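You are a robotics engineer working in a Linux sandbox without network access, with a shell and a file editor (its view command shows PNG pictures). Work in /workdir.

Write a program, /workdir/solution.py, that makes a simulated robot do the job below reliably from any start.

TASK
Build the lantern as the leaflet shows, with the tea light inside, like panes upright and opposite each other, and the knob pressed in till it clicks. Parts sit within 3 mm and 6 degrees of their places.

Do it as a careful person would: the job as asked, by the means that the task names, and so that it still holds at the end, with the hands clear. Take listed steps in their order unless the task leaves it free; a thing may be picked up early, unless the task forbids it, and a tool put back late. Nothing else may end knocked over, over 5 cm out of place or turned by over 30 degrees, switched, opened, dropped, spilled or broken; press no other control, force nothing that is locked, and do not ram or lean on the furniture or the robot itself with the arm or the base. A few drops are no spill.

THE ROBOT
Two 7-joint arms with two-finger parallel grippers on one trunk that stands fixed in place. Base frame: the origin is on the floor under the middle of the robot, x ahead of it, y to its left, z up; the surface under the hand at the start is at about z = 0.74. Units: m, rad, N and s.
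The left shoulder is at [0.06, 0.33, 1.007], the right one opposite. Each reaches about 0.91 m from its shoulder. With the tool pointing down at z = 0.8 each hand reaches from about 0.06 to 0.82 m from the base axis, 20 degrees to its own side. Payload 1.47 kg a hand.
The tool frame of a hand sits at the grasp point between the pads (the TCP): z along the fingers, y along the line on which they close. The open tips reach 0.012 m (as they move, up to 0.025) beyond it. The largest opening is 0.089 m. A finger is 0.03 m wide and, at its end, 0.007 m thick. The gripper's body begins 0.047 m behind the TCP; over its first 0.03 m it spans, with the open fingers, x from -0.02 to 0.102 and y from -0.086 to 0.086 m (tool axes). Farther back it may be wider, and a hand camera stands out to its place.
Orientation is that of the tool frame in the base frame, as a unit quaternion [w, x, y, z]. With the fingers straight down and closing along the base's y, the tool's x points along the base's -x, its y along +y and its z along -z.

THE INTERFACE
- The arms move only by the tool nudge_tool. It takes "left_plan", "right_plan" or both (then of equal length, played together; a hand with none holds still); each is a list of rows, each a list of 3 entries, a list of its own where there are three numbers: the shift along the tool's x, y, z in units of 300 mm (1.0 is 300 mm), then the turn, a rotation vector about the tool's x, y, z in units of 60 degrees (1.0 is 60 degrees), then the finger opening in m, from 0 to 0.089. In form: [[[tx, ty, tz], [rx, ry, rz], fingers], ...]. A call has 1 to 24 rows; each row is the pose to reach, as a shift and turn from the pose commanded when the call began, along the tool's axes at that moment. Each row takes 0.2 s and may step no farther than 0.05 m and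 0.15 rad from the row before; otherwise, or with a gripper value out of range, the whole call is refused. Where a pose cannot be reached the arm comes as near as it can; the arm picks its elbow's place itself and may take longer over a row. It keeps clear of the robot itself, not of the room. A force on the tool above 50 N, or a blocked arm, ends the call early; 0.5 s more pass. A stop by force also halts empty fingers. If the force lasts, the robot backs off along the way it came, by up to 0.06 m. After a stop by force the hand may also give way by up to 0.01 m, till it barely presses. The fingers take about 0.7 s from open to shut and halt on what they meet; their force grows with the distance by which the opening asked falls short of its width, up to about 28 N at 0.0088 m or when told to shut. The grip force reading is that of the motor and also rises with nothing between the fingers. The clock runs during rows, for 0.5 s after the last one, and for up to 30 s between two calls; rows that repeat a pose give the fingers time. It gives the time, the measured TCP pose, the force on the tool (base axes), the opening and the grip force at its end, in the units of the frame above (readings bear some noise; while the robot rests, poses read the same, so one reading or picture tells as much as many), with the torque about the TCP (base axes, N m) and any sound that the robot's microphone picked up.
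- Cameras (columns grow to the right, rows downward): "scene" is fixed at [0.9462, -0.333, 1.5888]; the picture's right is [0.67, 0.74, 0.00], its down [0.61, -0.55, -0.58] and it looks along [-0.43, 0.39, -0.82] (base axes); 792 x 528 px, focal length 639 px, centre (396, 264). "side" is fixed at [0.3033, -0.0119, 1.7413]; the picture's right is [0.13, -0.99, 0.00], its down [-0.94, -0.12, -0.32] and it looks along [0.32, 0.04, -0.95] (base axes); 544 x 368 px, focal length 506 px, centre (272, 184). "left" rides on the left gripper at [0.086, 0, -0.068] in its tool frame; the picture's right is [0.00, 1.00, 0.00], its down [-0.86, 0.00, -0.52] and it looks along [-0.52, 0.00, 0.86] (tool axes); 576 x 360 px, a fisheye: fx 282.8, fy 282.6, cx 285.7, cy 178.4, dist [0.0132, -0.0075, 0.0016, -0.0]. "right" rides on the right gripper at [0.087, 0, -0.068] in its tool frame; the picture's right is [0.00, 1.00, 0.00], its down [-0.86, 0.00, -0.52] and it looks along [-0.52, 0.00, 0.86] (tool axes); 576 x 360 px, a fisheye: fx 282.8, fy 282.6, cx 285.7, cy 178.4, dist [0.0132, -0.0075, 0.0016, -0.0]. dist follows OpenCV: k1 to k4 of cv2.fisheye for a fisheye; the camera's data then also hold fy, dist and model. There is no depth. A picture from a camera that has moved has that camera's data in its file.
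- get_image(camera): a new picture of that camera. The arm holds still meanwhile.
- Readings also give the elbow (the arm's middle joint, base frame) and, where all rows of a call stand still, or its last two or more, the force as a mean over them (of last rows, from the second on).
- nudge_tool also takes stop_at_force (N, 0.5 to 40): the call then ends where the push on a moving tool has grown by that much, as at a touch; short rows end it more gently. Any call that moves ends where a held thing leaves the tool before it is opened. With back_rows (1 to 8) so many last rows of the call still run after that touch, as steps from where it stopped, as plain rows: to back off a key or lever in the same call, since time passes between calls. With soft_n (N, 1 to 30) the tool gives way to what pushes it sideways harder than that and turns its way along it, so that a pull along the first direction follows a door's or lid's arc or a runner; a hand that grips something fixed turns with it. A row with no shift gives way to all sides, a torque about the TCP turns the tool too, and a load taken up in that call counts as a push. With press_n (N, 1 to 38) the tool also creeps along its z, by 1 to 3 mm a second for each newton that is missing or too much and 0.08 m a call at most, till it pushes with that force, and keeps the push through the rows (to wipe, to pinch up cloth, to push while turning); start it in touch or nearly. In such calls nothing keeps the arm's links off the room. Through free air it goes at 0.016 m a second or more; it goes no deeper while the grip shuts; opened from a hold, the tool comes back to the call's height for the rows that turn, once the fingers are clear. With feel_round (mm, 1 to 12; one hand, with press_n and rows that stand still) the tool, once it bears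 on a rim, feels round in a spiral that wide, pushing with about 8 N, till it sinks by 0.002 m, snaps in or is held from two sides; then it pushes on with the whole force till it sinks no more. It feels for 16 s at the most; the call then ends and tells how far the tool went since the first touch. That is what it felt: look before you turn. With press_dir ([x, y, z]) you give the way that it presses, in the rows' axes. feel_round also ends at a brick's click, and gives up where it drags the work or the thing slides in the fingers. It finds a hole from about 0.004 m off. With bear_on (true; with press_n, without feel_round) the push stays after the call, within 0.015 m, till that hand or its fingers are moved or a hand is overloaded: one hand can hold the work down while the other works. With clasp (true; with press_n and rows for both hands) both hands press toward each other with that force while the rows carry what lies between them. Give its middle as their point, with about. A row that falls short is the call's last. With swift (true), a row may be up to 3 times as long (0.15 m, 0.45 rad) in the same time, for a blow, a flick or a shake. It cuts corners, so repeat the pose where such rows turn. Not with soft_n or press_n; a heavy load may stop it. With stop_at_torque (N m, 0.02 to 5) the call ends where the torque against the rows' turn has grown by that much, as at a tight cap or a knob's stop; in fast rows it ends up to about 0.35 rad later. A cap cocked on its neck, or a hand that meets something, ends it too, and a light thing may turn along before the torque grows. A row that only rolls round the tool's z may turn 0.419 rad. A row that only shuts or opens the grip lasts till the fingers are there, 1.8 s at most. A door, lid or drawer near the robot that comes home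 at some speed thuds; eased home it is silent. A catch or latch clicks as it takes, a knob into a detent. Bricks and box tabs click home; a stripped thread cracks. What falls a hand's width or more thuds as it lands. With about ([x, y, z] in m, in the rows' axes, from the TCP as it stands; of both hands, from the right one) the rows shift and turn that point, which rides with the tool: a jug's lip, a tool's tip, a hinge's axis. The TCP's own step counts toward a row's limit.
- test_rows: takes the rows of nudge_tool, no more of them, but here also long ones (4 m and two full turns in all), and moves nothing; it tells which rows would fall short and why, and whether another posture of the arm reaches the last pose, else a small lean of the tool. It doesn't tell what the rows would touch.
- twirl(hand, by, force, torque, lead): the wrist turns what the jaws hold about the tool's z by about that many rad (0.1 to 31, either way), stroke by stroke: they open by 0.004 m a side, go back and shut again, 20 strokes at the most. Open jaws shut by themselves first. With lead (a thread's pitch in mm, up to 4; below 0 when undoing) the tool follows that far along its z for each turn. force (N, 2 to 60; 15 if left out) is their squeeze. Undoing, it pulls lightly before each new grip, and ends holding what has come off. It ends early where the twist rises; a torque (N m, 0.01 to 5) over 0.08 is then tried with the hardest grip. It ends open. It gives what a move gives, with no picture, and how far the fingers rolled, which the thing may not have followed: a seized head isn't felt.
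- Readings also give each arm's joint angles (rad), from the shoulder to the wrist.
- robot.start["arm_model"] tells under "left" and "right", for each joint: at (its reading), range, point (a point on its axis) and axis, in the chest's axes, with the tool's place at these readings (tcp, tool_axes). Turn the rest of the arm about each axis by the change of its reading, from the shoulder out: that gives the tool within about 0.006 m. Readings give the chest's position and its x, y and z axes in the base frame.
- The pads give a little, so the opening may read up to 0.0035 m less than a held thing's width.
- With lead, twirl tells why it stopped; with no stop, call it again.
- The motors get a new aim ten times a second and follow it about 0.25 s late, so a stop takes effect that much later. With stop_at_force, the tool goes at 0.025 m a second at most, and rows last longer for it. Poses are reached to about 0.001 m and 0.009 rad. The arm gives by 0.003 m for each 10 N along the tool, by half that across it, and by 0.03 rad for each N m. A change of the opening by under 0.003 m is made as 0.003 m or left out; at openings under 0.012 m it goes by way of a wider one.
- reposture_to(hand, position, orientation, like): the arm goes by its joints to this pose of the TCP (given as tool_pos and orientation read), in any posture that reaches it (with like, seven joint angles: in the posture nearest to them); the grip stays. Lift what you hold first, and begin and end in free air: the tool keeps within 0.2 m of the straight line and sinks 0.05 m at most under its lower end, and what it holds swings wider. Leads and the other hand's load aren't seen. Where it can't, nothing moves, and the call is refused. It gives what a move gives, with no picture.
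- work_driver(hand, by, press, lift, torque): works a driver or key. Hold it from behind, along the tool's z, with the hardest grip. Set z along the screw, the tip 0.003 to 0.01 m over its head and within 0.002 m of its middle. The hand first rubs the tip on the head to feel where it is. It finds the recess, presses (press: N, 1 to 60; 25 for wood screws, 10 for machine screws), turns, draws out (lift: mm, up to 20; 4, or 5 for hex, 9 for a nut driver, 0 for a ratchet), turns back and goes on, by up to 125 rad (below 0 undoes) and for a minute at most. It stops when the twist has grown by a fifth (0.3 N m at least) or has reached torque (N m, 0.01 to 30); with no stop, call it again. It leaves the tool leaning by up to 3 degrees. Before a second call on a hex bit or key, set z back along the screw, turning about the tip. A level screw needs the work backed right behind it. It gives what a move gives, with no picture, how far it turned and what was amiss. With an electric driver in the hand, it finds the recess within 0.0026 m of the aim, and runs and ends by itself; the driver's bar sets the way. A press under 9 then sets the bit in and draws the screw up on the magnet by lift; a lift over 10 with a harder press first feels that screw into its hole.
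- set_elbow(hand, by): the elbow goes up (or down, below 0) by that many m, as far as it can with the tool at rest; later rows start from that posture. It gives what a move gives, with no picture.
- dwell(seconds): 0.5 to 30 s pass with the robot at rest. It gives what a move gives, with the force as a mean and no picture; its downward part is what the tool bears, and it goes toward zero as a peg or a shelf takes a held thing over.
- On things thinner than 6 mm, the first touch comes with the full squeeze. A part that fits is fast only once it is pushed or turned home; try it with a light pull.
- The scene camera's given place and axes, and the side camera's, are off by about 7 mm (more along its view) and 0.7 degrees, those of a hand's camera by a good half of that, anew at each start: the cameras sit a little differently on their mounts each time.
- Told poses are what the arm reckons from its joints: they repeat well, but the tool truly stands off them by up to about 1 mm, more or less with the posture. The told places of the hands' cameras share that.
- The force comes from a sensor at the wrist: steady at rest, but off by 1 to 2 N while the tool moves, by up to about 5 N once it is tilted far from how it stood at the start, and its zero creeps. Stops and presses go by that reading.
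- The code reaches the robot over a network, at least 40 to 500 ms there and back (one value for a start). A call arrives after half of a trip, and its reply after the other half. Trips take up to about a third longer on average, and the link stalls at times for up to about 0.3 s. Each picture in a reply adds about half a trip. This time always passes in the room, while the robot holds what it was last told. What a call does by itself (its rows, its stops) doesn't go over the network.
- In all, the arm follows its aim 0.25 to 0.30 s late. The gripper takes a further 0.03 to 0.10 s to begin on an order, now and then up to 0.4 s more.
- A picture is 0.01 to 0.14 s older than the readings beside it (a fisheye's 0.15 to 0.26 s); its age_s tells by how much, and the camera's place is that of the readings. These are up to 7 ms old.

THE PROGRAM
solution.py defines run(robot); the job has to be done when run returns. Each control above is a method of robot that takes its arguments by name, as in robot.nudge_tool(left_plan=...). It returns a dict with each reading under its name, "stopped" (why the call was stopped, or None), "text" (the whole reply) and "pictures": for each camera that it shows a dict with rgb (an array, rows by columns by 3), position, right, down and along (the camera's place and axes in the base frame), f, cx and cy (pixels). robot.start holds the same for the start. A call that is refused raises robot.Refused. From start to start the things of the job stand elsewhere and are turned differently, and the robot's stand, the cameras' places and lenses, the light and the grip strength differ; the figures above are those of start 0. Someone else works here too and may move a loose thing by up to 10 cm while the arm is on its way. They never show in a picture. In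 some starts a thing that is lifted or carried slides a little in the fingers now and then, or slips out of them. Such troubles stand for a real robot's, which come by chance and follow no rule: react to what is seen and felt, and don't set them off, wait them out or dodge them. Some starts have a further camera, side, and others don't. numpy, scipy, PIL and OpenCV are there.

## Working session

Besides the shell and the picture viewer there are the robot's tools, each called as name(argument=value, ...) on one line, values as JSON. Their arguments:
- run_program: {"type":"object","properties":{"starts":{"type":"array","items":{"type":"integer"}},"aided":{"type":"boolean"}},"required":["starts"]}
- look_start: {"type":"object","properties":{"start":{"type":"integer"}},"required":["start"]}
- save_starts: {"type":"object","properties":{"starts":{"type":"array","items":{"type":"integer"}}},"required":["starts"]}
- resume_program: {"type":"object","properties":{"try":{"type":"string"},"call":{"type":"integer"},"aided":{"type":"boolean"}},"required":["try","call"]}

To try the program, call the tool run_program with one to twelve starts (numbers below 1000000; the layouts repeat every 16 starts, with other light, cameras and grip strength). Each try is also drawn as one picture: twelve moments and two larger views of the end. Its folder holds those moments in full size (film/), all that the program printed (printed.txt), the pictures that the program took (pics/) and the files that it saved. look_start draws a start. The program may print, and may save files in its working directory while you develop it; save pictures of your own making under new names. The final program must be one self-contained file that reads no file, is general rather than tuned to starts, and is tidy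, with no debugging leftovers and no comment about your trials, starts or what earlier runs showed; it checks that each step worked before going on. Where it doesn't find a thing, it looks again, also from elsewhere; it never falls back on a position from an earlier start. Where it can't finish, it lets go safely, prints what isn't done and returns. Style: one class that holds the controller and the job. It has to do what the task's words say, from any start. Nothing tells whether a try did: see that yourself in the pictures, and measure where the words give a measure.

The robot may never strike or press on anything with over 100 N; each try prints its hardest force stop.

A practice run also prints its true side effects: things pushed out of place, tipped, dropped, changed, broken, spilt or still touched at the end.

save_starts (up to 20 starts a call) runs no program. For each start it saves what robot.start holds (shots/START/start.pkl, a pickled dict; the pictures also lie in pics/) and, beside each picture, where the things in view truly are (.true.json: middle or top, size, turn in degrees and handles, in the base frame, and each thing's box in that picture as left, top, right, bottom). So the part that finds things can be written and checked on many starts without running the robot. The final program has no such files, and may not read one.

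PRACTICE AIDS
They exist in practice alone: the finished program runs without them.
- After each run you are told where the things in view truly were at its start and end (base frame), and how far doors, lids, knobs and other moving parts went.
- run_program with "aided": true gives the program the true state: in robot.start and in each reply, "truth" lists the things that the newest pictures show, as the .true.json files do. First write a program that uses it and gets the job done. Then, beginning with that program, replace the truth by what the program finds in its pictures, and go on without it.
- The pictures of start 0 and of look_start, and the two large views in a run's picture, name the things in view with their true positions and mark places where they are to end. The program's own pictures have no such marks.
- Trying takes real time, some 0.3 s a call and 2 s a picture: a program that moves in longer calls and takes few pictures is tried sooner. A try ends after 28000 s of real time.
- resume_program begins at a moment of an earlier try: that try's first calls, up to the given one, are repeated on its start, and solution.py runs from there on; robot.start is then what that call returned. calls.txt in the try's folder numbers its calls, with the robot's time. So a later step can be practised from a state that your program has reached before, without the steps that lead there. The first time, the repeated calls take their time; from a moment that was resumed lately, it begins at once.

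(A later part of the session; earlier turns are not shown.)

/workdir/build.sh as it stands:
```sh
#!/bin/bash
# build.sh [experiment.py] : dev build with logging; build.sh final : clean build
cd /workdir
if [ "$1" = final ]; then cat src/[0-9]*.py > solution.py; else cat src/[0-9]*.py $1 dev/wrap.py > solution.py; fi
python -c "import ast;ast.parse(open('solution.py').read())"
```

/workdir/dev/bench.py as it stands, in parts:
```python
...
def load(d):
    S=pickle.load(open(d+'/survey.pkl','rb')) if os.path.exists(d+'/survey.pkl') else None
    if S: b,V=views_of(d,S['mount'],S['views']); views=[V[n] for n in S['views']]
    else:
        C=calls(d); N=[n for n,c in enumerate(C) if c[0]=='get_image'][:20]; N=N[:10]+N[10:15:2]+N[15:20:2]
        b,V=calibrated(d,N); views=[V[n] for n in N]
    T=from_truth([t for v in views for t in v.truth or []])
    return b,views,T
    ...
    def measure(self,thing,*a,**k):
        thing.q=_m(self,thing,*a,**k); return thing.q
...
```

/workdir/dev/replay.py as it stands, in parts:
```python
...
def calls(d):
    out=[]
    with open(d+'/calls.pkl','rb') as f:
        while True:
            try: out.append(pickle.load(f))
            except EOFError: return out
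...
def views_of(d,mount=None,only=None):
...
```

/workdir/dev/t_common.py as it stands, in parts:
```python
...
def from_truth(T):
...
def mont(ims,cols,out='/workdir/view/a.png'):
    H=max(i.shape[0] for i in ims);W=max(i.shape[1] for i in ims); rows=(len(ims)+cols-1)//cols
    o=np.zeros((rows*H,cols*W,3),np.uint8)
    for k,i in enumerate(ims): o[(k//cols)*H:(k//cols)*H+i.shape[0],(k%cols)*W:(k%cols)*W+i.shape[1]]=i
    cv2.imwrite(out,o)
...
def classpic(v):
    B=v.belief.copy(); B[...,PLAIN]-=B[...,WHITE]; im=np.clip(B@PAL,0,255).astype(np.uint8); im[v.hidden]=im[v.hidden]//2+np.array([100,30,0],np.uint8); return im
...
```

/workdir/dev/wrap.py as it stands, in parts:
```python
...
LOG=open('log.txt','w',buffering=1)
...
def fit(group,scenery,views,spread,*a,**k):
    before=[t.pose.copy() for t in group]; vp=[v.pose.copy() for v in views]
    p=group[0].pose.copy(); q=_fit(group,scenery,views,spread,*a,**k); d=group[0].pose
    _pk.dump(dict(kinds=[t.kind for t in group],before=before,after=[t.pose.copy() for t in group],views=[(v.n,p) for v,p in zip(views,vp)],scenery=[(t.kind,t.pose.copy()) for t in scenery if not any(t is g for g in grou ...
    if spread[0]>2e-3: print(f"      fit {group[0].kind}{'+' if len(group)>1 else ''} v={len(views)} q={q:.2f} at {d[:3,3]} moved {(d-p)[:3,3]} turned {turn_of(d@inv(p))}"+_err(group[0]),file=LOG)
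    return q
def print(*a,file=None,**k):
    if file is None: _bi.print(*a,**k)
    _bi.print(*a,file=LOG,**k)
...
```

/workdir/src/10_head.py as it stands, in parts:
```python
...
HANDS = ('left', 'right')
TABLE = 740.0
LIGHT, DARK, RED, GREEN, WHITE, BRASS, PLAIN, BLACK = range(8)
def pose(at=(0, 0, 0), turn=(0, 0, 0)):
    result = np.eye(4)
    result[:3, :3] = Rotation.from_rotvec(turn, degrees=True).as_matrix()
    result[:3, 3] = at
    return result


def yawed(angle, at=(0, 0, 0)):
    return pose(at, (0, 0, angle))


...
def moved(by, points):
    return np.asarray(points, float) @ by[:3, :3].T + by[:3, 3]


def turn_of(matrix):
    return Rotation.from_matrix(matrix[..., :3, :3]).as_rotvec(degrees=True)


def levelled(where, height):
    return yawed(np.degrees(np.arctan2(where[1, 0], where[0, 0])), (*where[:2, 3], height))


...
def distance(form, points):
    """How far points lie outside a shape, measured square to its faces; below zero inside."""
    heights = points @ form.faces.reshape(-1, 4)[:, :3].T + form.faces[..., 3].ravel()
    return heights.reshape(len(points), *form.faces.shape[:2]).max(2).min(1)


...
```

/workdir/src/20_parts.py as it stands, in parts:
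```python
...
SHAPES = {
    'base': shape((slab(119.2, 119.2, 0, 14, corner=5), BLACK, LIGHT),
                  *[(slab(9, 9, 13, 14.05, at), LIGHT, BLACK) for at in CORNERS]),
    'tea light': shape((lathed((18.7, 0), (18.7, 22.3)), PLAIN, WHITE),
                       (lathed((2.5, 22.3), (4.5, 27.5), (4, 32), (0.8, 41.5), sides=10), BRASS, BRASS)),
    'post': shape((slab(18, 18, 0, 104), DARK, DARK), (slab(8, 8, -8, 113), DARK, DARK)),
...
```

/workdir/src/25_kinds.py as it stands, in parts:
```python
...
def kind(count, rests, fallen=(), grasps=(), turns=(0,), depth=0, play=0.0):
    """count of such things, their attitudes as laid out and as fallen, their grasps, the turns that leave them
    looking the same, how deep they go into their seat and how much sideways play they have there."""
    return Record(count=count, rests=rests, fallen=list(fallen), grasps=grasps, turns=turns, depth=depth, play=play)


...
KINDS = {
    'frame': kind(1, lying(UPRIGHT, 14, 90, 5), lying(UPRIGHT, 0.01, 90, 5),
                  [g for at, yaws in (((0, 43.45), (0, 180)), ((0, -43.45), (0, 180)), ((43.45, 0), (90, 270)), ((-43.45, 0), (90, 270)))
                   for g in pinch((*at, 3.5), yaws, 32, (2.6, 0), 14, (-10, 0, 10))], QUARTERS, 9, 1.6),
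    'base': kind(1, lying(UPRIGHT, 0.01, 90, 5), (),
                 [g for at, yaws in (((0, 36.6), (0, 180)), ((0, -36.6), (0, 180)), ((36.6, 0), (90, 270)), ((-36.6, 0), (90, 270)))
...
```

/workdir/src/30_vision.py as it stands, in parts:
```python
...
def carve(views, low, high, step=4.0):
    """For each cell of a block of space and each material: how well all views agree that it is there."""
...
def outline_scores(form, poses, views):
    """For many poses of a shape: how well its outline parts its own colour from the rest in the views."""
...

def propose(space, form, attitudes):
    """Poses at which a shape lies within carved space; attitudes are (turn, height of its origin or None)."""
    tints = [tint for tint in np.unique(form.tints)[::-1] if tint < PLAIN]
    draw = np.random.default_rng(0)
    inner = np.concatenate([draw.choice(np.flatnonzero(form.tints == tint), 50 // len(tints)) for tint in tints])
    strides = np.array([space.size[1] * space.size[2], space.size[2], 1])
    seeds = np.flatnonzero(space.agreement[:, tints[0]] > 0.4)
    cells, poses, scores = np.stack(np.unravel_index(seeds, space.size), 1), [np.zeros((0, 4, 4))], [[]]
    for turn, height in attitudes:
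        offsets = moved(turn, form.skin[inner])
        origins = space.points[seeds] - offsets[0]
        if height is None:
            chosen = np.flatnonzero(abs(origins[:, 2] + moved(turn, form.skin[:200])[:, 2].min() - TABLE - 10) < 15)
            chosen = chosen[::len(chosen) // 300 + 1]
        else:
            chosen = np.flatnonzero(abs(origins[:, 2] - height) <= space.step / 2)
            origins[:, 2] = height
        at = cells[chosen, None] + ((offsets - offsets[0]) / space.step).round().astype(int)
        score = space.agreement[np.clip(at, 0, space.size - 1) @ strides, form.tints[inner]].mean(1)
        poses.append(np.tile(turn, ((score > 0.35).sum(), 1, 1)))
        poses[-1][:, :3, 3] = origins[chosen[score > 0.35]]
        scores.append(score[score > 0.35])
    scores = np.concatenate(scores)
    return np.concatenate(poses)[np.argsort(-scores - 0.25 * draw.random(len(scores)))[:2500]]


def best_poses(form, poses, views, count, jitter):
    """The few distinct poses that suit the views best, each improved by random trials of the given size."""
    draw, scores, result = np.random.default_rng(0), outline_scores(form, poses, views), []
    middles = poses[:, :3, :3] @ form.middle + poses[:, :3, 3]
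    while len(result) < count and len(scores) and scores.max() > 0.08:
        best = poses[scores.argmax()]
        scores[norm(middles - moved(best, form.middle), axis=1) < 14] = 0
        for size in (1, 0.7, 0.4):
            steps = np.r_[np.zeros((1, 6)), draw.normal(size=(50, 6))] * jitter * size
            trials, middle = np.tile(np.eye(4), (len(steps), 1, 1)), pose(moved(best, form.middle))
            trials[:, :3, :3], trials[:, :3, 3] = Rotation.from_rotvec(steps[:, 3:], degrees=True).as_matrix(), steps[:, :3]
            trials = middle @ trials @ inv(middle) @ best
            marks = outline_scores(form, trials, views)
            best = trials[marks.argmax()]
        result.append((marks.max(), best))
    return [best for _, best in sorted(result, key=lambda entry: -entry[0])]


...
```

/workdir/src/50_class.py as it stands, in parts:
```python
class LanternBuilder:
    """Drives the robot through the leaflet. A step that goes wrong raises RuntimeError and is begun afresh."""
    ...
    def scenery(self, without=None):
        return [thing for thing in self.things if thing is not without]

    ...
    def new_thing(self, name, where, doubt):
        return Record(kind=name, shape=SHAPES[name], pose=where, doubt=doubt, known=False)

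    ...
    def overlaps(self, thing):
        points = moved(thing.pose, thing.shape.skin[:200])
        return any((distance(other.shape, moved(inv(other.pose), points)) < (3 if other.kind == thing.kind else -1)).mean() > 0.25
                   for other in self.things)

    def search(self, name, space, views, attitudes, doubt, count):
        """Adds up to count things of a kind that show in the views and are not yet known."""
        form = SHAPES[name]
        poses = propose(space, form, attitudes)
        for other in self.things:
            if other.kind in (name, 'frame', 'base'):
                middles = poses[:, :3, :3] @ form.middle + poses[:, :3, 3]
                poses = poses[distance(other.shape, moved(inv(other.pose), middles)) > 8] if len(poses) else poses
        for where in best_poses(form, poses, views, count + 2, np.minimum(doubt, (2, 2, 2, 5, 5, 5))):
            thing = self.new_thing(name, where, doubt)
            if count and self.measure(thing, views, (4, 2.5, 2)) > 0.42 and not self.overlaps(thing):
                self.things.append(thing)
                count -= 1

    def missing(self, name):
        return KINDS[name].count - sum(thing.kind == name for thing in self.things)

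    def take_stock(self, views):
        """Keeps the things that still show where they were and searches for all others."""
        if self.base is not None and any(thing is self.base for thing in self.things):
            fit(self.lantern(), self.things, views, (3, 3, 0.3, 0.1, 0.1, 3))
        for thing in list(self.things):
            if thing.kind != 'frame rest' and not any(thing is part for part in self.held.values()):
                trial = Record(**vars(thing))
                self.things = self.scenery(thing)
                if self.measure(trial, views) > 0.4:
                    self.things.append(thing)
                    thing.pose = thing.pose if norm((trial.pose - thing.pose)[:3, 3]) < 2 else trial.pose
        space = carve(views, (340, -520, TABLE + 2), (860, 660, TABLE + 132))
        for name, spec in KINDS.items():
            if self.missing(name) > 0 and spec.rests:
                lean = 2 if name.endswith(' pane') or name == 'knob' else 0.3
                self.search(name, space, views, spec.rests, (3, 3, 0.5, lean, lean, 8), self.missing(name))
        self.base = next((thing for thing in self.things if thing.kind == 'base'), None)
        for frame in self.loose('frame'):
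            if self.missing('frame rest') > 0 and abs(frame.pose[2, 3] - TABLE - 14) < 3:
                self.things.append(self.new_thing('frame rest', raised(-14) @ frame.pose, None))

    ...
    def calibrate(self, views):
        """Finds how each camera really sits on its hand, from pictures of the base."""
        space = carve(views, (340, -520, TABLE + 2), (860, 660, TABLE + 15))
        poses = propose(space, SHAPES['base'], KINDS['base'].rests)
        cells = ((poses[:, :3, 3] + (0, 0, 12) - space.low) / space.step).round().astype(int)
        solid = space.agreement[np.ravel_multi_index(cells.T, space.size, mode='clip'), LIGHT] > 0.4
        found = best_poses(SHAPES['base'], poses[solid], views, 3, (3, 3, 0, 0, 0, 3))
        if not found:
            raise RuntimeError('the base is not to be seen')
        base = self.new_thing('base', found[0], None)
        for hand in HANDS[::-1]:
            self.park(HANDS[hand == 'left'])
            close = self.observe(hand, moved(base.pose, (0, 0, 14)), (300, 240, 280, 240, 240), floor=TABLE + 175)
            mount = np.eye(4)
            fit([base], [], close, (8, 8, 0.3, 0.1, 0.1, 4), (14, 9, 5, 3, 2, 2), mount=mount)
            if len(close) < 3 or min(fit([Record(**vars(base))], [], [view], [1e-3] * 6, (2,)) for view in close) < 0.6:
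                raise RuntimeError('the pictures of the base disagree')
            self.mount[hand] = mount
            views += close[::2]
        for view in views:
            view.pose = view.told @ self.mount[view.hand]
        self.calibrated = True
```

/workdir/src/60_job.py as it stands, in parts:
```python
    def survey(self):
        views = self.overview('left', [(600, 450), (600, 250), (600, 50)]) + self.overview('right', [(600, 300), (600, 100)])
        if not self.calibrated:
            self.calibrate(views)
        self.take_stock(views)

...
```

```bash
cd /workdir && python - <<'E'
import re
p='src/50_class.py'; s=open(p).read()
old=s[s.index("            mount = np.eye(4)\n            fit([base]"):s.index("        self.calibrated = True")]
new='''            mount, far = np.eye(4), [view for view in views if view.hand == hand]
            fit([base], [], close, (8, 8, 0.3, 0.1, 0.1, 4), (14, 9, 5, 3, 2, 2), mount=mount)
            if len(close) < 3 or min(fit([Record(**vars(base))], [], [view], [1e-3] * 6, (2,)) for view in close) < 0.6:
                raise RuntimeError('the pictures of the base disagree')
            for view in far:
                view.pose = view.told @ mount
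            fit([base], [], close + far, (8, 8, 0.3, 0.1, 0.1, 4), (8, 5, 3, 2, 2), mount=mount)
            self.mount[hand] = mount
            views += close[::2]
'''
s=s.replace(old,new); open(p,'w').write(s)
E
cat > dev/t8.py <<'E'
from replay import *
for d in sorted(glob.glob('runs/013_*'))+['runs/012_start3','runs/012_start10','runs/011_start3']:
    C=calls(d); N=[n for n,c in enumerate(C) if c[0]=='get_image'][:20]
    b,V=views_of(d,only=N); T=from_truth([t for v in V.values() for t in v.truth or []])
    tb=[t for t in T if t.kind=='base'][0]; M={}
    for h in HANDS[::-1]:
        over=[V[n] for n in N[:10] if V[n].hand==h]; close=[V[n] for n in N[10:] if V[n].hand==h]
        base=Record(kind='base',shape=SHAPES['base'],pose=pose((2,-2,0))@tb.pose@yawed(1)); m=np.eye(4)
        fit([base],[],close,(8,8,0.3,0.1,0.1,4),(14,9,5,3,2,2),mount=m)
        for v in over: v.pose=v.told@m
        q=fit([base],[],close+over,(8,8,0.3,0.1,0.1,4),(8,5,3,2,2),mount=m); M[h]=m
    pickle.dump(dict(mount=M,views=N[:10]+N[10:15:2]+N[15:20:2]),open(d+'/survey.pkl','wb'))
E
python dev/t8.py; python dev/bench.py
```

```text
013_start36 12 ['MISS pane block'] frame0.95 base0.94 post0.73 red pa0.53 green 0.59 roof0.87 tea li0.93 knob0.88 post b0.84
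013_start37 14 ['MISS green pane', 'MISS pane block'] frame0.94 base0.94 post0.78 red pa0.55 green 0.5 roof0.95 tea li0.97 knob0.78 post b0.89
013_start38 13 ['MISS green pane', 'MISS green pane', 'MISS pane block'] frame0.94 base0.97 post0.73 red pa0.43 roof0.83 tea li0.9 knob0.64 post b0.87
013_start39 13 ['MISS green pane'] frame0.96 base0.88 post0.62 red pa0.5 green 0.54 roof0.85 tea li0.93 knob0.62 post b0.85 pane b0.71
013_start40 13 ['MISS green pane'] frame0.95 base0.97 post0.83 red pa0.58 green 0.54 roof0.87 tea li0.97 knob0.82 post b0.68 pane b0.75
013_start41 14 ['MISS red pane', 'MISS green pane', 'MISS green pane', 'MISS post block', 'MISS pane block'] frame0.88 base0.93 post0.66 red pa0.51 roof0.83 tea li0.97 knob0.69
013_start43 14 ['MISS green pane', 'MISS pane block'] frame0.92 base0.9 post0.76 red pa0.5 green 0.68 roof0.76 tea li0.89 knob0.74 post b0.87
013_start44 13 ['MISS green pane', 'MISS green pane', 'MISS pane block'] frame0.87 base0.93 post0.75 red pa0.54 roof0.71 tea li0.92 knob0.64 post b0.91
013_start45 13 ['MISS red pane', 'MISS green pane'] frame0.92 base0.93 post0.71 red pa0.55 green 0.73 roof0.85 tea li0.96 knob0.74 post b0.85 pane b0.61
013_start46 13 ['MISS green pane', 'MISS post block', 'MISS pane block'] frame0.9 base0.94 post0.59 red pa0.53 green 0.61 roof0.82 tea li0.94 knob0.8
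013_start47 14 ['MISS post block', 'MISS pane block'] frame0.94 base0.96 post0.62 red pa0.46 green 0.49 roof0.9 tea li0.94 knob0.74
013_start48 13 ['MISS green pane', 'MISS pane block', 'FALSE green pane [ 665. -217.  745.]', 'FALSE pane block [627. -55. 738.]'] frame0.96 base0.96 post0.7 red pa0.59 green 0.43 roof0.9 tea li0.94 knob0.87 post b0.94 pane b0.43
012_start3 13 ['MISS pane block'] frame0.97 base0.82 post0.8 red pa0.44 green 0.47 roof0.83 tea li0.94 knob0.8 post b0.91
012_start10 15 ['MISS green pane', 'MISS post block', 'MISS pane block'] frame0.91 base0.99 post0.6 red pa0.6 green 0.59 roof0.93 tea li0.94 knob0.86
011_start3 13 ['MISS red pane', 'MISS pane block'] frame0.96 base0.85 post0.79 red pa0.43 green 0.44 roof0.85 tea li0.93 knob0.74 post b0.9
```

```bash
cd /workdir && cat > dev/t8.py <<'E'
from bench import *
for d in sys.argv[1:]:
    b,views,T=load('runs/'+d); space=carve(views,(340,-520,TABLE+2),(860,660,TABLE+132))
    for name in ('red pane','green pane','pane block','post block'):
        form=SHAPES[name]; P=propose(space,form,KINDS[name].rests); ts=[t for t in T if t.kind==name]
        mid=P[:,:3,:3]@form.middle+P[:,:3,3]
        def near(t):
            if not len(P): return 0
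            dy=(np.degrees(np.arctan2(P[:,1,0],P[:,0,0]))-turn_of(t.pose)[2]+90)%180-90
            return int(((norm(mid-moved(t.pose,form.middle),axis=1)<6)&(abs(dy)<7)).sum())
        print(d,name,len(P),'near',[near(t) for t in ts],'true outline',outline_scores(form,np.array([t.pose for t in ts]),views))
        for w in best_poses(form,P,views,4,(2,2,0.5,2,2,5)):
            b.things=[]; t=b.new_thing(name,w,(3,3,0.5,2,2,8)); sc=outline_scores(form,w[None],views)[0]; q=b.measure(t,views,(4,2.5,2))
            print('   ',round(sc,2),round(q,2),min((norm(moved(t.pose,form.middle)-moved(x.pose,form.middle)) for x in ts)).round(1))
        for t in ts:
            b.things=[x for x in T if x is not t]; t2=b.new_thing(name,t.pose,(3,3,0.5,2,2,8)); print('    truth q',round(b.measure(t2,views,(4,2.5,2)),2))
E
python dev/t8.py 013_start38 013_start41
```

```text
013_start38 red pane 2500 near [0, 12] true outline [0.59 0.54]
    0.58 0.5 2.2
    0.44 0.35 5.4
    0.41 0.32 26.1
    0.4 0.26 26.6
    truth q 0.94
    truth q 0.89
013_start38 green pane 0 near [0, 0] true outline [0.35 0.39]
    truth q 0.8
    truth q 0.9
013_start38 pane block 2500 near [0] true outline [0.46]
    0.34 0.17 291.4
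    0.32 0.16 312.6
    0.3 0.18 290.6
    0.24 0.08 417.5
    truth q 0.73
013_start38 post block 2500 near [4] true outline [0.68]
    0.67 0.68 1.0
    0.57 0.52 16.1
    0.24 0.22 174.3
    0.23 0.1 97.6
    truth q 0.86
013_start41 red pane 2500 near [0, 14] true outline [0.61 0.62]
    0.68 0.51 1.1
    0.52 0.36 3.6
    0.4 0.2 30.5
    0.39 0.22 25.0
    truth q 0.83
    truth q 0.84
013_start41 green pane 2500 near [0, 0] true outline [0.47 0.44]
    0.39 0.16 7.1
    0.32 0.13 16.5
    0.31 0.14 34.5
    0.3 0.1 25.3
    truth q 0.83
    truth q 0.88
013_start41 pane block 2500 near [0] true outline [0.54]
    0.42 0.26 287.1
    0.38 0.24 354.6
    0.36 0.2 351.2
    0.35 0.24 348.1
    truth q 0.72
013_start41 post block 2500 near [0] true outline [0.57]
    0.44 0.3 662.9
    0.42 0.3 630.8
    0.42 0.28 610.8
    0.25 0.21 341.4
    truth q 0.84
```

```bash
cd /workdir && cat > dev/t8.py <<'E'
from bench import *
b,views,T=load('runs/'+sys.argv[1]); ims=[]
for k in map(int,sys.argv[2:]):
    v=views[k]; ims+=[(255*(v.rgb[:,:,::-1]/255.)**0.7).astype(np.uint8),classpic(v)]
mont(ims,2)
E
python dev/t8.py 013_start38 6 7 8
```

```text
(no output)
```

View /workdir/view/a.png

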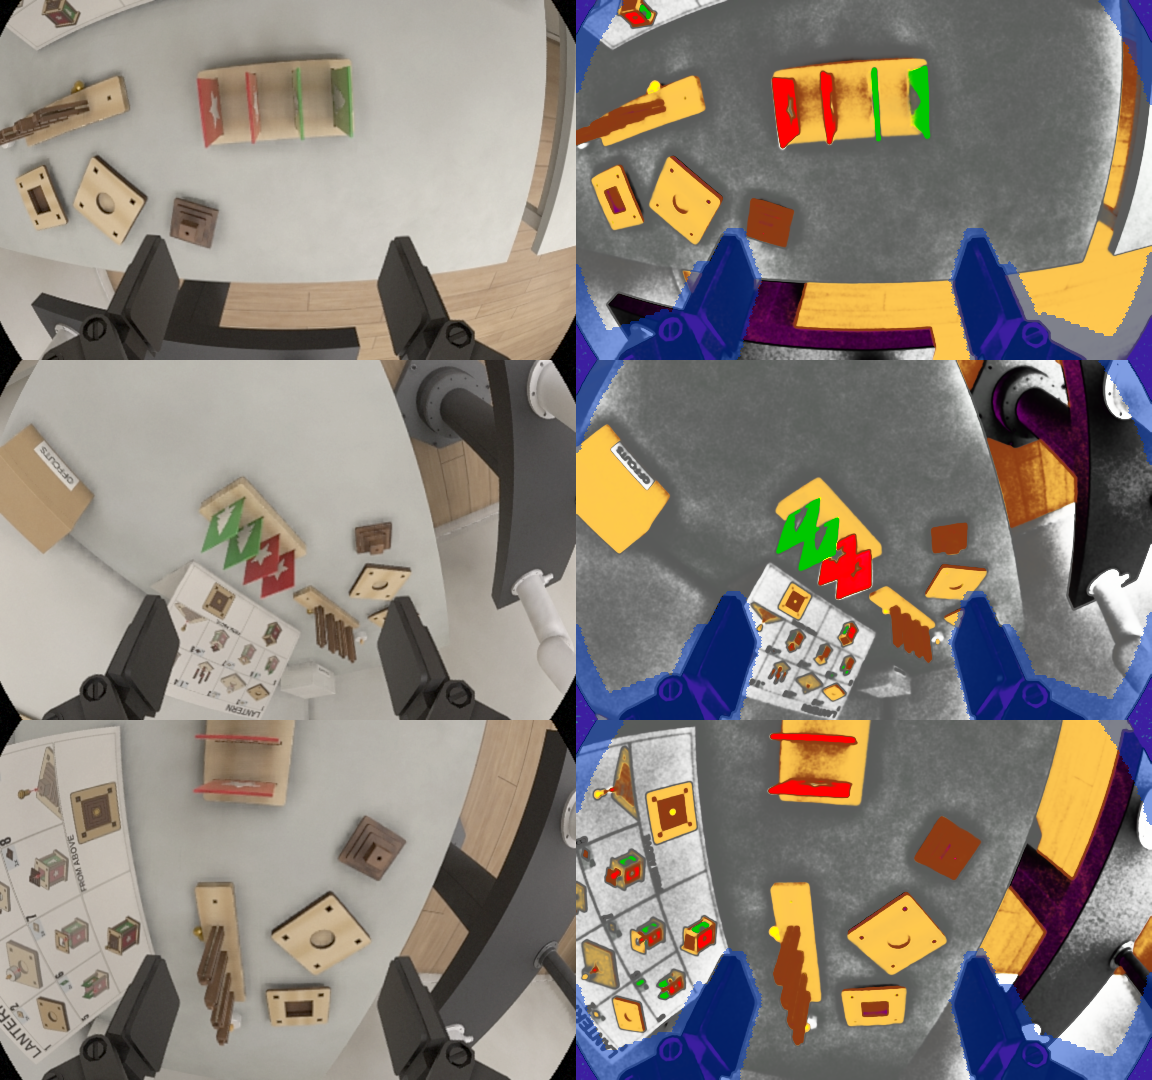

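```bash
cd /workdir && python - <<'E'
p='src/30_vision.py'; s=open(p).read()
old=s[s.index("def propose("):s.index("def best_poses(")]
new='''def propose(space, form, attitudes):
    """Poses at which a shape lies within carved space; attitudes are (turn, height of its origin or None)."""
    tints = [tint for tint in np.unique(form.tints)[::-1] if tint < PLAIN]
    strides = np.array([space.size[1] * space.size[2], space.size[2], 1])
    seeds = np.flatnonzero(space.agreement[:, tints[0]] > 0.3)
    cells, poses, scores = np.stack(np.unravel_index(seeds, space.size), 1), [np.zeros((0, 4, 4))], [[]]
    for turn, height in attitudes:
        skin, shown = moved(turn, form.skin), form.normals @ turn[2, :3] > -0.5
        own = np.flatnonzero(shown & (form.tints == tints[0]))
        crown = own[norm((skin[own] - (*skin.mean(0)[:2], skin[own, 2].max() - 7)) * (0.1, 0.1, 1), axis=1).argmin()]
        inner = np.concatenate([np.flatnonzero(shown & (form.tints == tint))[:50 // len(tints)] for tint in tints])
        origins = space.points[seeds] - skin[crown]
        if height is None:
            chosen = np.flatnonzero(abs(origins[:, 2] + skin[:, 2].min() - TABLE - 10) < 15)
            chosen = chosen[::len(chosen) // 300 + 1]
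        else:
            chosen = np.flatnonzero(abs(origins[:, 2] - height) <= space.step / 2)
            origins[:, 2] = height
        at = cells[chosen, None] + ((skin[inner] - skin[crown]) / space.step).round().astype(int)
        score = space.agreement[np.clip(at, 0, space.size - 1) @ strides, form.tints[inner]].mean(1)
        poses.append(np.tile(turn, ((score > 0.25).sum(), 1, 1)))
        poses[-1][:, :3, 3] = origins[chosen[score > 0.25]]
        scores.append(score[score > 0.25])
    scores = np.concatenate(scores)
    return np.concatenate(poses)[np.argsort(-scores - 0.25 * np.random.default_rng(0).random(len(scores)))[:20000]]


'''
s=s.replace(old,new); open(p,'w').write(s)
p='src/50_class.py'; s=open(p).read()
old=s[s.index("    def search("):s.index("    def missing(")]
new='''    def hunches(self, name):
        """Poses at which a thing would stand in a row with, or under, the posts and panes found so far."""
        poses = []
        for thing in self.things:
            upright = thing.pose[2, 2] > 0.99
            if upright and thing.kind == 'post' and name == 'post block':
                poses += [levelled(thing.pose, TABLE) @ yawed(turn) @ pose((shift, 0, 0))
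                          for turn in (0, 90) for shift in range(-104, 105, 52)]
            if upright and thing.kind.endswith('pane') and name == 'pane block':
                poses += [levelled(thing.pose, TABLE) @ yawed(90, (0, shift, 0)) for shift in range(-75, 76, 50)]
            if upright and thing.kind.endswith('pane') and name.endswith('pane'):
                poses += [levelled(thing.pose, TABLE + 5) @ pose((0, shift, 0)) for shift in range(-150, 151, 50)]
        return np.reshape(poses, (-1, 4, 4))

    def search(self, name, poses, views, doubt, least):
        """Adds those things of a kind that are not yet known and show in the views near one of the given poses."""
        form = SHAPES[name]
        for other in self.things:
            if other.kind in (name, 'frame', 'base') and len(poses):
                middles = poses[:, :3, :3] @ form.middle + poses[:, :3, 3]
                poses = poses[distance(other.shape, moved(inv(other.pose), middles)) > 8]
        for where in best_poses(form, poses[:2500], views, self.missing(name) + 2, np.minimum(doubt, (2, 2, 2, 5, 5, 5))):
            thing = self.new_thing(name, where, doubt)
            if self.missing(name) > 0 and self.measure(thing, views, (4, 2.5, 2)) > least and not self.overlaps(thing):
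                self.things.append(thing)

'''
s=s.replace(old,new)
old=s[s.index("        for name, spec in KINDS.items():\n            if self.missing(name) > 0 and spec.rests"):s.index("        self.base = next(")]
new='''        known = list(self.things)
        for least in (0.3, 0.36, 0.45):
            for name, spec in KINDS.items():
                lean = 2 if name.endswith(' pane') or name == 'knob' else 0.3
                doubt = (3, 3, 0.5, lean, lean, 8)
                if self.missing(name) > 0 and spec.rests:
                    self.search(name, self.hunches(name), views, doubt, least)
                if self.missing(name) > 0 and spec.rests:
                    self.search(name, propose(space, SHAPES[name], spec.rests), views, doubt, least)
            for thing in [thing for thing in self.things if not any(thing is other for other in known)][::-1]:
                if self.measure(thing, views, (4, 2.5, 2)) < 0.45:
                    self.things = self.scenery(thing)
            if not any(self.missing(name) for name in KINDS if KINDS[name].rests):
                break
'''
s=s.replace(old,new)
s=s.replace("poses = propose(space, SHAPES['base'], KINDS['base'].rests)","poses = propose(space, SHAPES['base'], KINDS['base'].rests)[:2500]")
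open(p,'w').write(s)
E
python dev/bench.py
```

```text
013_start36 14 [] frame0.95 base0.94 post0.89 red pa0.87 green 0.88 roof0.87 tea li0.92 knob0.9 post b0.84 pane b0.84
013_start37 14 [] frame0.94 base0.94 post0.88 red pa0.91 green 0.84 roof0.95 tea li0.96 knob0.77 post b0.89 pane b0.7
013_start38 14 [] frame0.93 base0.97 post0.86 red pa0.9 green 0.86 roof0.83 tea li0.9 knob0.87 post b0.87 pane b0.75
013_start39 14 [] frame0.96 base0.88 post0.78 red pa0.87 green 0.83 roof0.85 tea li0.92 knob0.63 post b0.81 pane b0.77
013_start40 14 [] frame0.95 base0.97 post0.94 red pa0.92 green 0.88 roof0.87 tea li0.96 knob0.82 post b0.87 pane b0.79
013_start41 13 [] frame0.88 base0.93 post0.81 red pa0.84 green 0.84 roof0.83 tea li0.97 knob0.67 post b0.85 pane b0.75
013_start43 14 [] frame0.92 base0.9 post0.9 red pa0.82 green 0.85 roof0.76 tea li0.89 knob0.75 post b0.87 pane b0.77
013_start44 14 [] frame0.87 base0.94 post0.82 red pa0.76 green 0.78 roof0.72 tea li0.89 knob0.63 post b0.9 pane b0.7
013_start45 13 [] frame0.92 base0.92 post0.83 red pa0.91 green 0.85 roof0.85 tea li0.95 knob0.74 post b0.85 pane b0.85
013_start46 15 [] frame0.91 base0.94 post0.68 red pa0.83 green 0.87 roof0.82 tea li0.93 knob0.79 post b0.78 pane b0.77
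013_start47 14 [] frame0.94 base0.96 post0.86 red pa0.74 green 0.79 roof0.9 tea li0.94 knob0.75 post b0.9 pane b0.79
013_start48 13 [] frame0.96 base0.96 post0.76 red pa0.94 green 0.81 roof0.9 tea li0.94 knob0.88 post b0.93 pane b0.83
012_start3 12 [] frame0.98 base0.8 post0.91 red pa0.77 green 0.67 roof0.83 tea li0.94 knob0.81 post b0.94 pane b0.76
012_start10 14 [] frame0.91 base0.99 post0.88 red pa0.93 green 0.86 roof0.93 tea li0.95 knob0.87 post b0.81 pane b0.83
011_start3 11 [] frame0.96 base0.84 post0.89 red pa0.71 green 0.67 roof0.85 tea li0.92 knob0.73 post b0.94 pane b0.74
```

```bash
cd /workdir && cat >> dev/wrap.py <<'E'
def _snap(name):
    f=getattr(LanternBuilder,name,None)
    if f is None: return
    def g(self,*a,**k):
        n=_REC[0].n; _pk.dump({k_:v for k_,v in vars(self).items() if k_!='robot'},open(f'state_{n}.pkl','wb')); print(f'= state {n}',file=LOG)
        return f(self,*a,**k)
    setattr(LanternBuilder,name,g)
for _n in ('add','press_knob'): _snap(_n)
def _resumed(robot,run_,n):
    b=LanternBuilder.__new__(LanternBuilder); b.__dict__.update(_pk.load(open(f'/workdir/runs/{run_}/state_{n}.pkl','rb'))); b.robot=robot; robot.n=n
    for t in b.things: t.shape=SHAPES[t.kind]
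    return b
E
./build.sh
```

```text
(no output)
```

run_program(starts=[48,37], aided=true)

```text
start 48: the program crashed; ended at 206 s after 89 calls; force stops 1, the hardest at 165 N; side effects: lantern post is still touched; picture: runs/014_start48/film.png
truly, at the start (base frame, m): lantern base middle [0.594, 0.035, 0.747], turned 102.0 degrees; grooved post middle [0.716, 0.367, 0.808], turned 87.0 degrees; grooved post middle [0.714, 0.315, 0.808], turned 177.0 degrees; grooved post middle [0.712, 0.263, 0.808], turned 87.0 degrees; grooved post middle [0.709, 0.211, 0.808], turned 177.0 degrees; battery tea light middle [0.479, 0.021, 0.76], turned -19.0 degrees; red star pane middle [0.639, -0.096, 0.797], turned 17.0 degrees; green tree pane middle [0.669, -0.191, 0.797], turned 17.0 degrees; red star pane middle [0.654, -0.143, 0.797], turned 17.0 degrees; green tree pane middle [0.684, -0.239, 0.797], turned 17.0 degrees; top frame middle [0.503, 0.368, 0.757], turned -52.0 degrees; lantern roof middle [0.436, -0.101, 0.76], turned 102.0 degrees; brass knob middle [0.752, 0.442, 0.747], turned 65.0 degrees; pane block middle [0.661, -0.166, 0.751], turned -73.0 degrees; frame rest middle [0.503, 0.368, 0.747], turned -52.0 degrees
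truly, at the end (base frame, m): lantern base middle [0.594, 0.035, 0.747], turned 102.0 degrees; grooved post middle [0.716, 0.367, 0.808], turned 88.0 degrees; grooved post middle [0.629, 0.085, 0.83], turned -169.0 degrees; grooved post middle [0.711, 0.263, 0.808], turned 88.0 degrees; grooved post middle [0.709, 0.211, 0.808], turned 178.0 degrees; battery tea light middle [0.594, 0.034, 0.765], turned -32.0 degrees; red star pane middle [0.639, -0.096, 0.797], turned 17.0 degrees; green tree pane middle [0.669, -0.191, 0.797], turned 17.0 degrees; red star pane middle [0.654, -0.143, 0.797], turned 17.0 degrees; green tree pane middle [0.684, -0.239, 0.797], turned 17.0 degrees; top frame middle [0.503, 0.368, 0.757], turned -52.0 degrees; lantern roof middle [0.436, -0.101, 0.76], turned 102.0 degrees; brass knob middle [0.752, 0.442, 0.747], turned 65.0 degrees; post block middle [0.711, 0.263, 0.748], turned -92.0 degrees; leaflet middle [0.89, 0.108, 0.873], turned -81.0 degrees; pane block middle [0.661, -0.166, 0.751], turned -73.0 degrees
height 1.2
placed tea light 0.81 [-0.6 -0.5 -1.8]
grooves 90 1.0
Traceback (most recent call last):
  File "solution.py", line 1231, in run
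    t=_tm.time(); r=_Rec(robot); _REC.append(r); _run(r); print('real',round(_tm.time()-t),'cpu',round(_tm.process_time()))
                                                 ~~~~^^^
  File "solution.py", line 1173, in run
    LanternBuilder(robot).build()
    ~~~~~~~~~~~~~~~~~~~~~~~~~~~^^
  File "solution.py", line 1166, in build
    self.add(slot.kind)
    ~~~~~~~~^^^^^^^^^^^
  File "solution.py", line 1237, in g
    return f(self,*a,**k)
  File "solution.py", line 1221, in g
    r=f(self,*a,**k)
  File "solution.py", line 1140, in add
    self.put(choice.hand, *ways[choice.goal])
    ~~~~~~~~^^^^^^^^^^^^^^^^^^^^^^^^^^^^^^^^^
  File "solution.py", line 1221, in g
    r=f(self,*a,**k)
  File "solution.py", line 1088, in put
    self.watch(hand)
    ~~~~~~~~~~^^^^^^
  File "solution.py", line 1047, in watch
    self.travel(helper, *self.vantages(helper, part.pose[:3, 3], 235, (-16, -26, -36), subject=part, shun=0.5,
    ~~~~~~~~~~~^^^^^^^^^^^^^^^^^^^^^^^^^^^^^^^^^^^^^^^^^^^^^^^^^^^^^^^^^^^^^^^^^^^^^^^^^^^^^^^^^^^^^^^^^^^^^^^
  File "solution.py", line 746, in travel
    raise RuntimeError(f'the {hand} hand did not get where it should')
RuntimeError: the right hand did not get where it should

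start 37: the program crashed; ended at 240 s after 105 calls; force stops 0; side effects: none; picture: runs/014_start37/film.png
truly, at the start (base frame, m): lantern base middle [0.52, 0.033, 0.747], turned -7.0 degrees; grooved post middle [0.759, 0.376, 0.808], turned 81.0 degrees; grooved post middle [0.75, 0.325, 0.808], turned 171.0 degrees; grooved post middle [0.742, 0.274, 0.808], turned 81.0 degrees; grooved post middle [0.734, 0.223, 0.808], turned 171.0 degrees; battery tea light middle [0.475, 0.181, 0.76], turned -84.0 degrees; red star pane middle [0.605, -0.161, 0.797], turned -6.0 degrees; green tree pane middle [0.595, -0.26, 0.797], turned -6.0 degrees; red star pane middle [0.6, -0.211, 0.797], turned -6.0 degrees; green tree pane middle [0.59, -0.31, 0.797], turned -6.0 degrees; top frame middle [0.593, 0.239, 0.757], turned -89.0 degrees; lantern roof middle [0.681, -0.023, 0.76], turned -178.0 degrees; brass knob middle [0.658, 0.064, 0.747], turned -128.0 degrees; pane block middle [0.598, -0.234, 0.751], turned -96.0 degrees; frame rest middle [0.593, 0.239, 0.747], turned -89.0 degrees; post block middle [0.742, 0.274, 0.748], turned -99.0 degrees
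truly, at the end (base frame, m): lantern base middle [0.52, 0.033, 0.747], turned -7.0 degrees; grooved post middle [0.759, 0.377, 0.808], turned 81.0 degrees; grooved post middle [0.75, 0.325, 0.808], turned 171.0 degrees; grooved post middle [0.742, 0.274, 0.808], turned 81.0 degrees; grooved post middle [0.567, 0.069, 0.806], turned 173.0 degrees; battery tea light middle [0.52, 0.032, 0.765], turned -83.0 degrees; red star pane middle [0.605, -0.161, 0.797], turned -6.0 degrees; green tree pane middle [0.595, -0.26, 0.797], turned -6.0 degrees; red star pane middle [0.6, -0.211, 0.797], turned -6.0 degrees; green tree pane middle [0.59, -0.31, 0.797], turned -6.0 degrees; top frame middle [0.593, 0.239, 0.757], turned -89.0 degrees; lantern roof middle [0.681, -0.023, 0.76], turned -178.0 degrees; brass knob middle [0.658, 0.064, 0.747], turned -128.0 degrees; frame rest middle [0.593, 0.239, 0.747], turned -89.0 degrees; post block middle [0.742, 0.274, 0.748], turned -99.0 degrees; pane block middle [0.598, -0.234, 0.751], turned -96.0 degrees
height -0.3
placed tea light 0.79 [-0.2 -0.8 -1.5]
grooves 90 0.73
height 0.9
placed post 0.96 [-0.5 -0.5  1.1]
Traceback (most recent call last):
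  File "solution.py", line 1231, in run
    t=_tm.time(); r=_Rec(robot); _REC.append(r); _run(r); print('real',round(_tm.time()-t),'cpu',round(_tm.process_time()))
                                                 ~~~~^^^
  File "solution.py", line 1173, in run
    LanternBuilder(robot).build()
    ~~~~~~~~~~~~~~~~~~~~~~~~~~~^^
  File "solution.py", line 1166, in build
    self.add(slot.kind)
    ~~~~~~~~^^^^^^^^^^^
  File "solution.py", line 1237, in g
    return f(self,*a,**k)
  File "solution.py", line 1221, in g
    r=f(self,*a,**k)
  File "solution.py", line 1134, in add
    views = self.examine(part)
  File "solution.py", line 1221, in g
    r=f(self,*a,**k)
  File "solution.py", line 995, in examine
    self.park(HANDS[hand == 'left'])
    ~~~~~~~~~^^^^^^^^^^^^^^^^^^^^^^^
  File "solution.py", line 754, in park
    self.travel(hand, self.resting_pose(hand))
    ~~~~~~~~~~~^^^^^^^^^^^^^^^^^^^^^^^^^^^^^^^
  File "solution.py", line 739, in travel
    raise RuntimeError(f'the {hand} hand has no clear way')
RuntimeError: the right hand has no clear way
```

```bash
cd /workdir && tail -12 runs/014_start48/log.txt | cut -c1-420; echo; tail -8 runs/014_start37/log.txt | cut -c1-250; ls runs/014_start48/film
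```

```text
      fit post v=1 q=0.84 at [713.56 315.76 754.62] moved [-1.05  0.16  0.02] turned [-0.02 -0.05 -0.53] ERR [-0.59  0.81 -0.88] yaw -0.6 tilt 0.2/0
      fit post v=3 q=0.85 at [714.1  315.91 753.86] moved [-0.52  0.31 -0.74] turned [ 0.02 -0.09 -3.05] ERR [-0.09  0.93 -1.64] yaw -3.1 tilt 0.2/0
#82 t=184.4 nudge_tool left n=2 {} p=[713.6 315.5 884. ] w=33.9 F=[-0.2, 0.4, -0.1]  
#83 t=187.2 nudge_tool left n=11 {'stop_at_force': 5} p=[713.6 316.7 853.7] w=33.9 F=[0.0, 0.3, 0.0]  
#84 t=188.6 nudge_tool left n=3 {} p=[713.6 316.5 853.7] w=18.5 F=[0.3, 0.3, 0.0]  
#85 t=190.5 nudge_tool left n=7 {} p=[713.6 316.3 883.5] w=18.5 F=[0.0, 0.3, -0.3]  
< take 0.3s 
> put ['left', 'post']
#86 t=194.9 nudge_tool left n=18 {} p=[626.6  86.4 874.6] w=18.5 F=[0.1, 0.3, -0.4]  
#87 t=201.0 nudge_tool right n=24 {} p=[ 555.1 -204.6 1206.6] w=88.8 F=[-0.1, 0.2, 0.0]  
#88 t=204.2 nudge_tool right n=24 {} p=[ 486.9   76.9 1200.2] w=88.8 F=[0.2, 0.3, 0.0]  ['right hand out of reach, approached as far as the arm can: row 13 (row 13: the arm would meet the other arm; short by 0.038 m and 0.052 rad)']
#89 t=205.7 reposture_to right n=0 {} p=[ 510.9   13.2 1075.2] w=88.8 F=[-0.3, 1.7, -7.4] stopped (right hand): the force on the tool passed its limit at 165 N (the readings are fr ['the left wrist leant on something, up to 14 N', 'stops so far: 1, the hardest at 165 N']

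      fit base+ v=1 q=0.94 at [520.39  32.7  739.46] moved [ 0.14 -0.32  0.62] turned [-0.12 -0.24 -0.08] ERR [ 0.36 -0.29 -0.51] yaw -0.4 tilt 0.3/0
      fit post v=2 q=0.96 at [567.78  69.81 753.94] moved [0.54 0.46 1.11] turned [0.23 0.07 0.28] ERR [0.84 0.61 0.44] yaw -0.0 tilt 0.2/0
placed post 0.96 [-0.5 -0.5  1.1]
< put 1.5s 
< add 4.7s 
= state 105
> add ['post']
> examine ['post']
00_0s.png
01_17s.png
02_33s.png
03_54s.png
04_71s.png
05_85s.png
06_101s.png
07_127s.png
08_144s.png
09_170s.png
10_191s.png
11_206s.png
```

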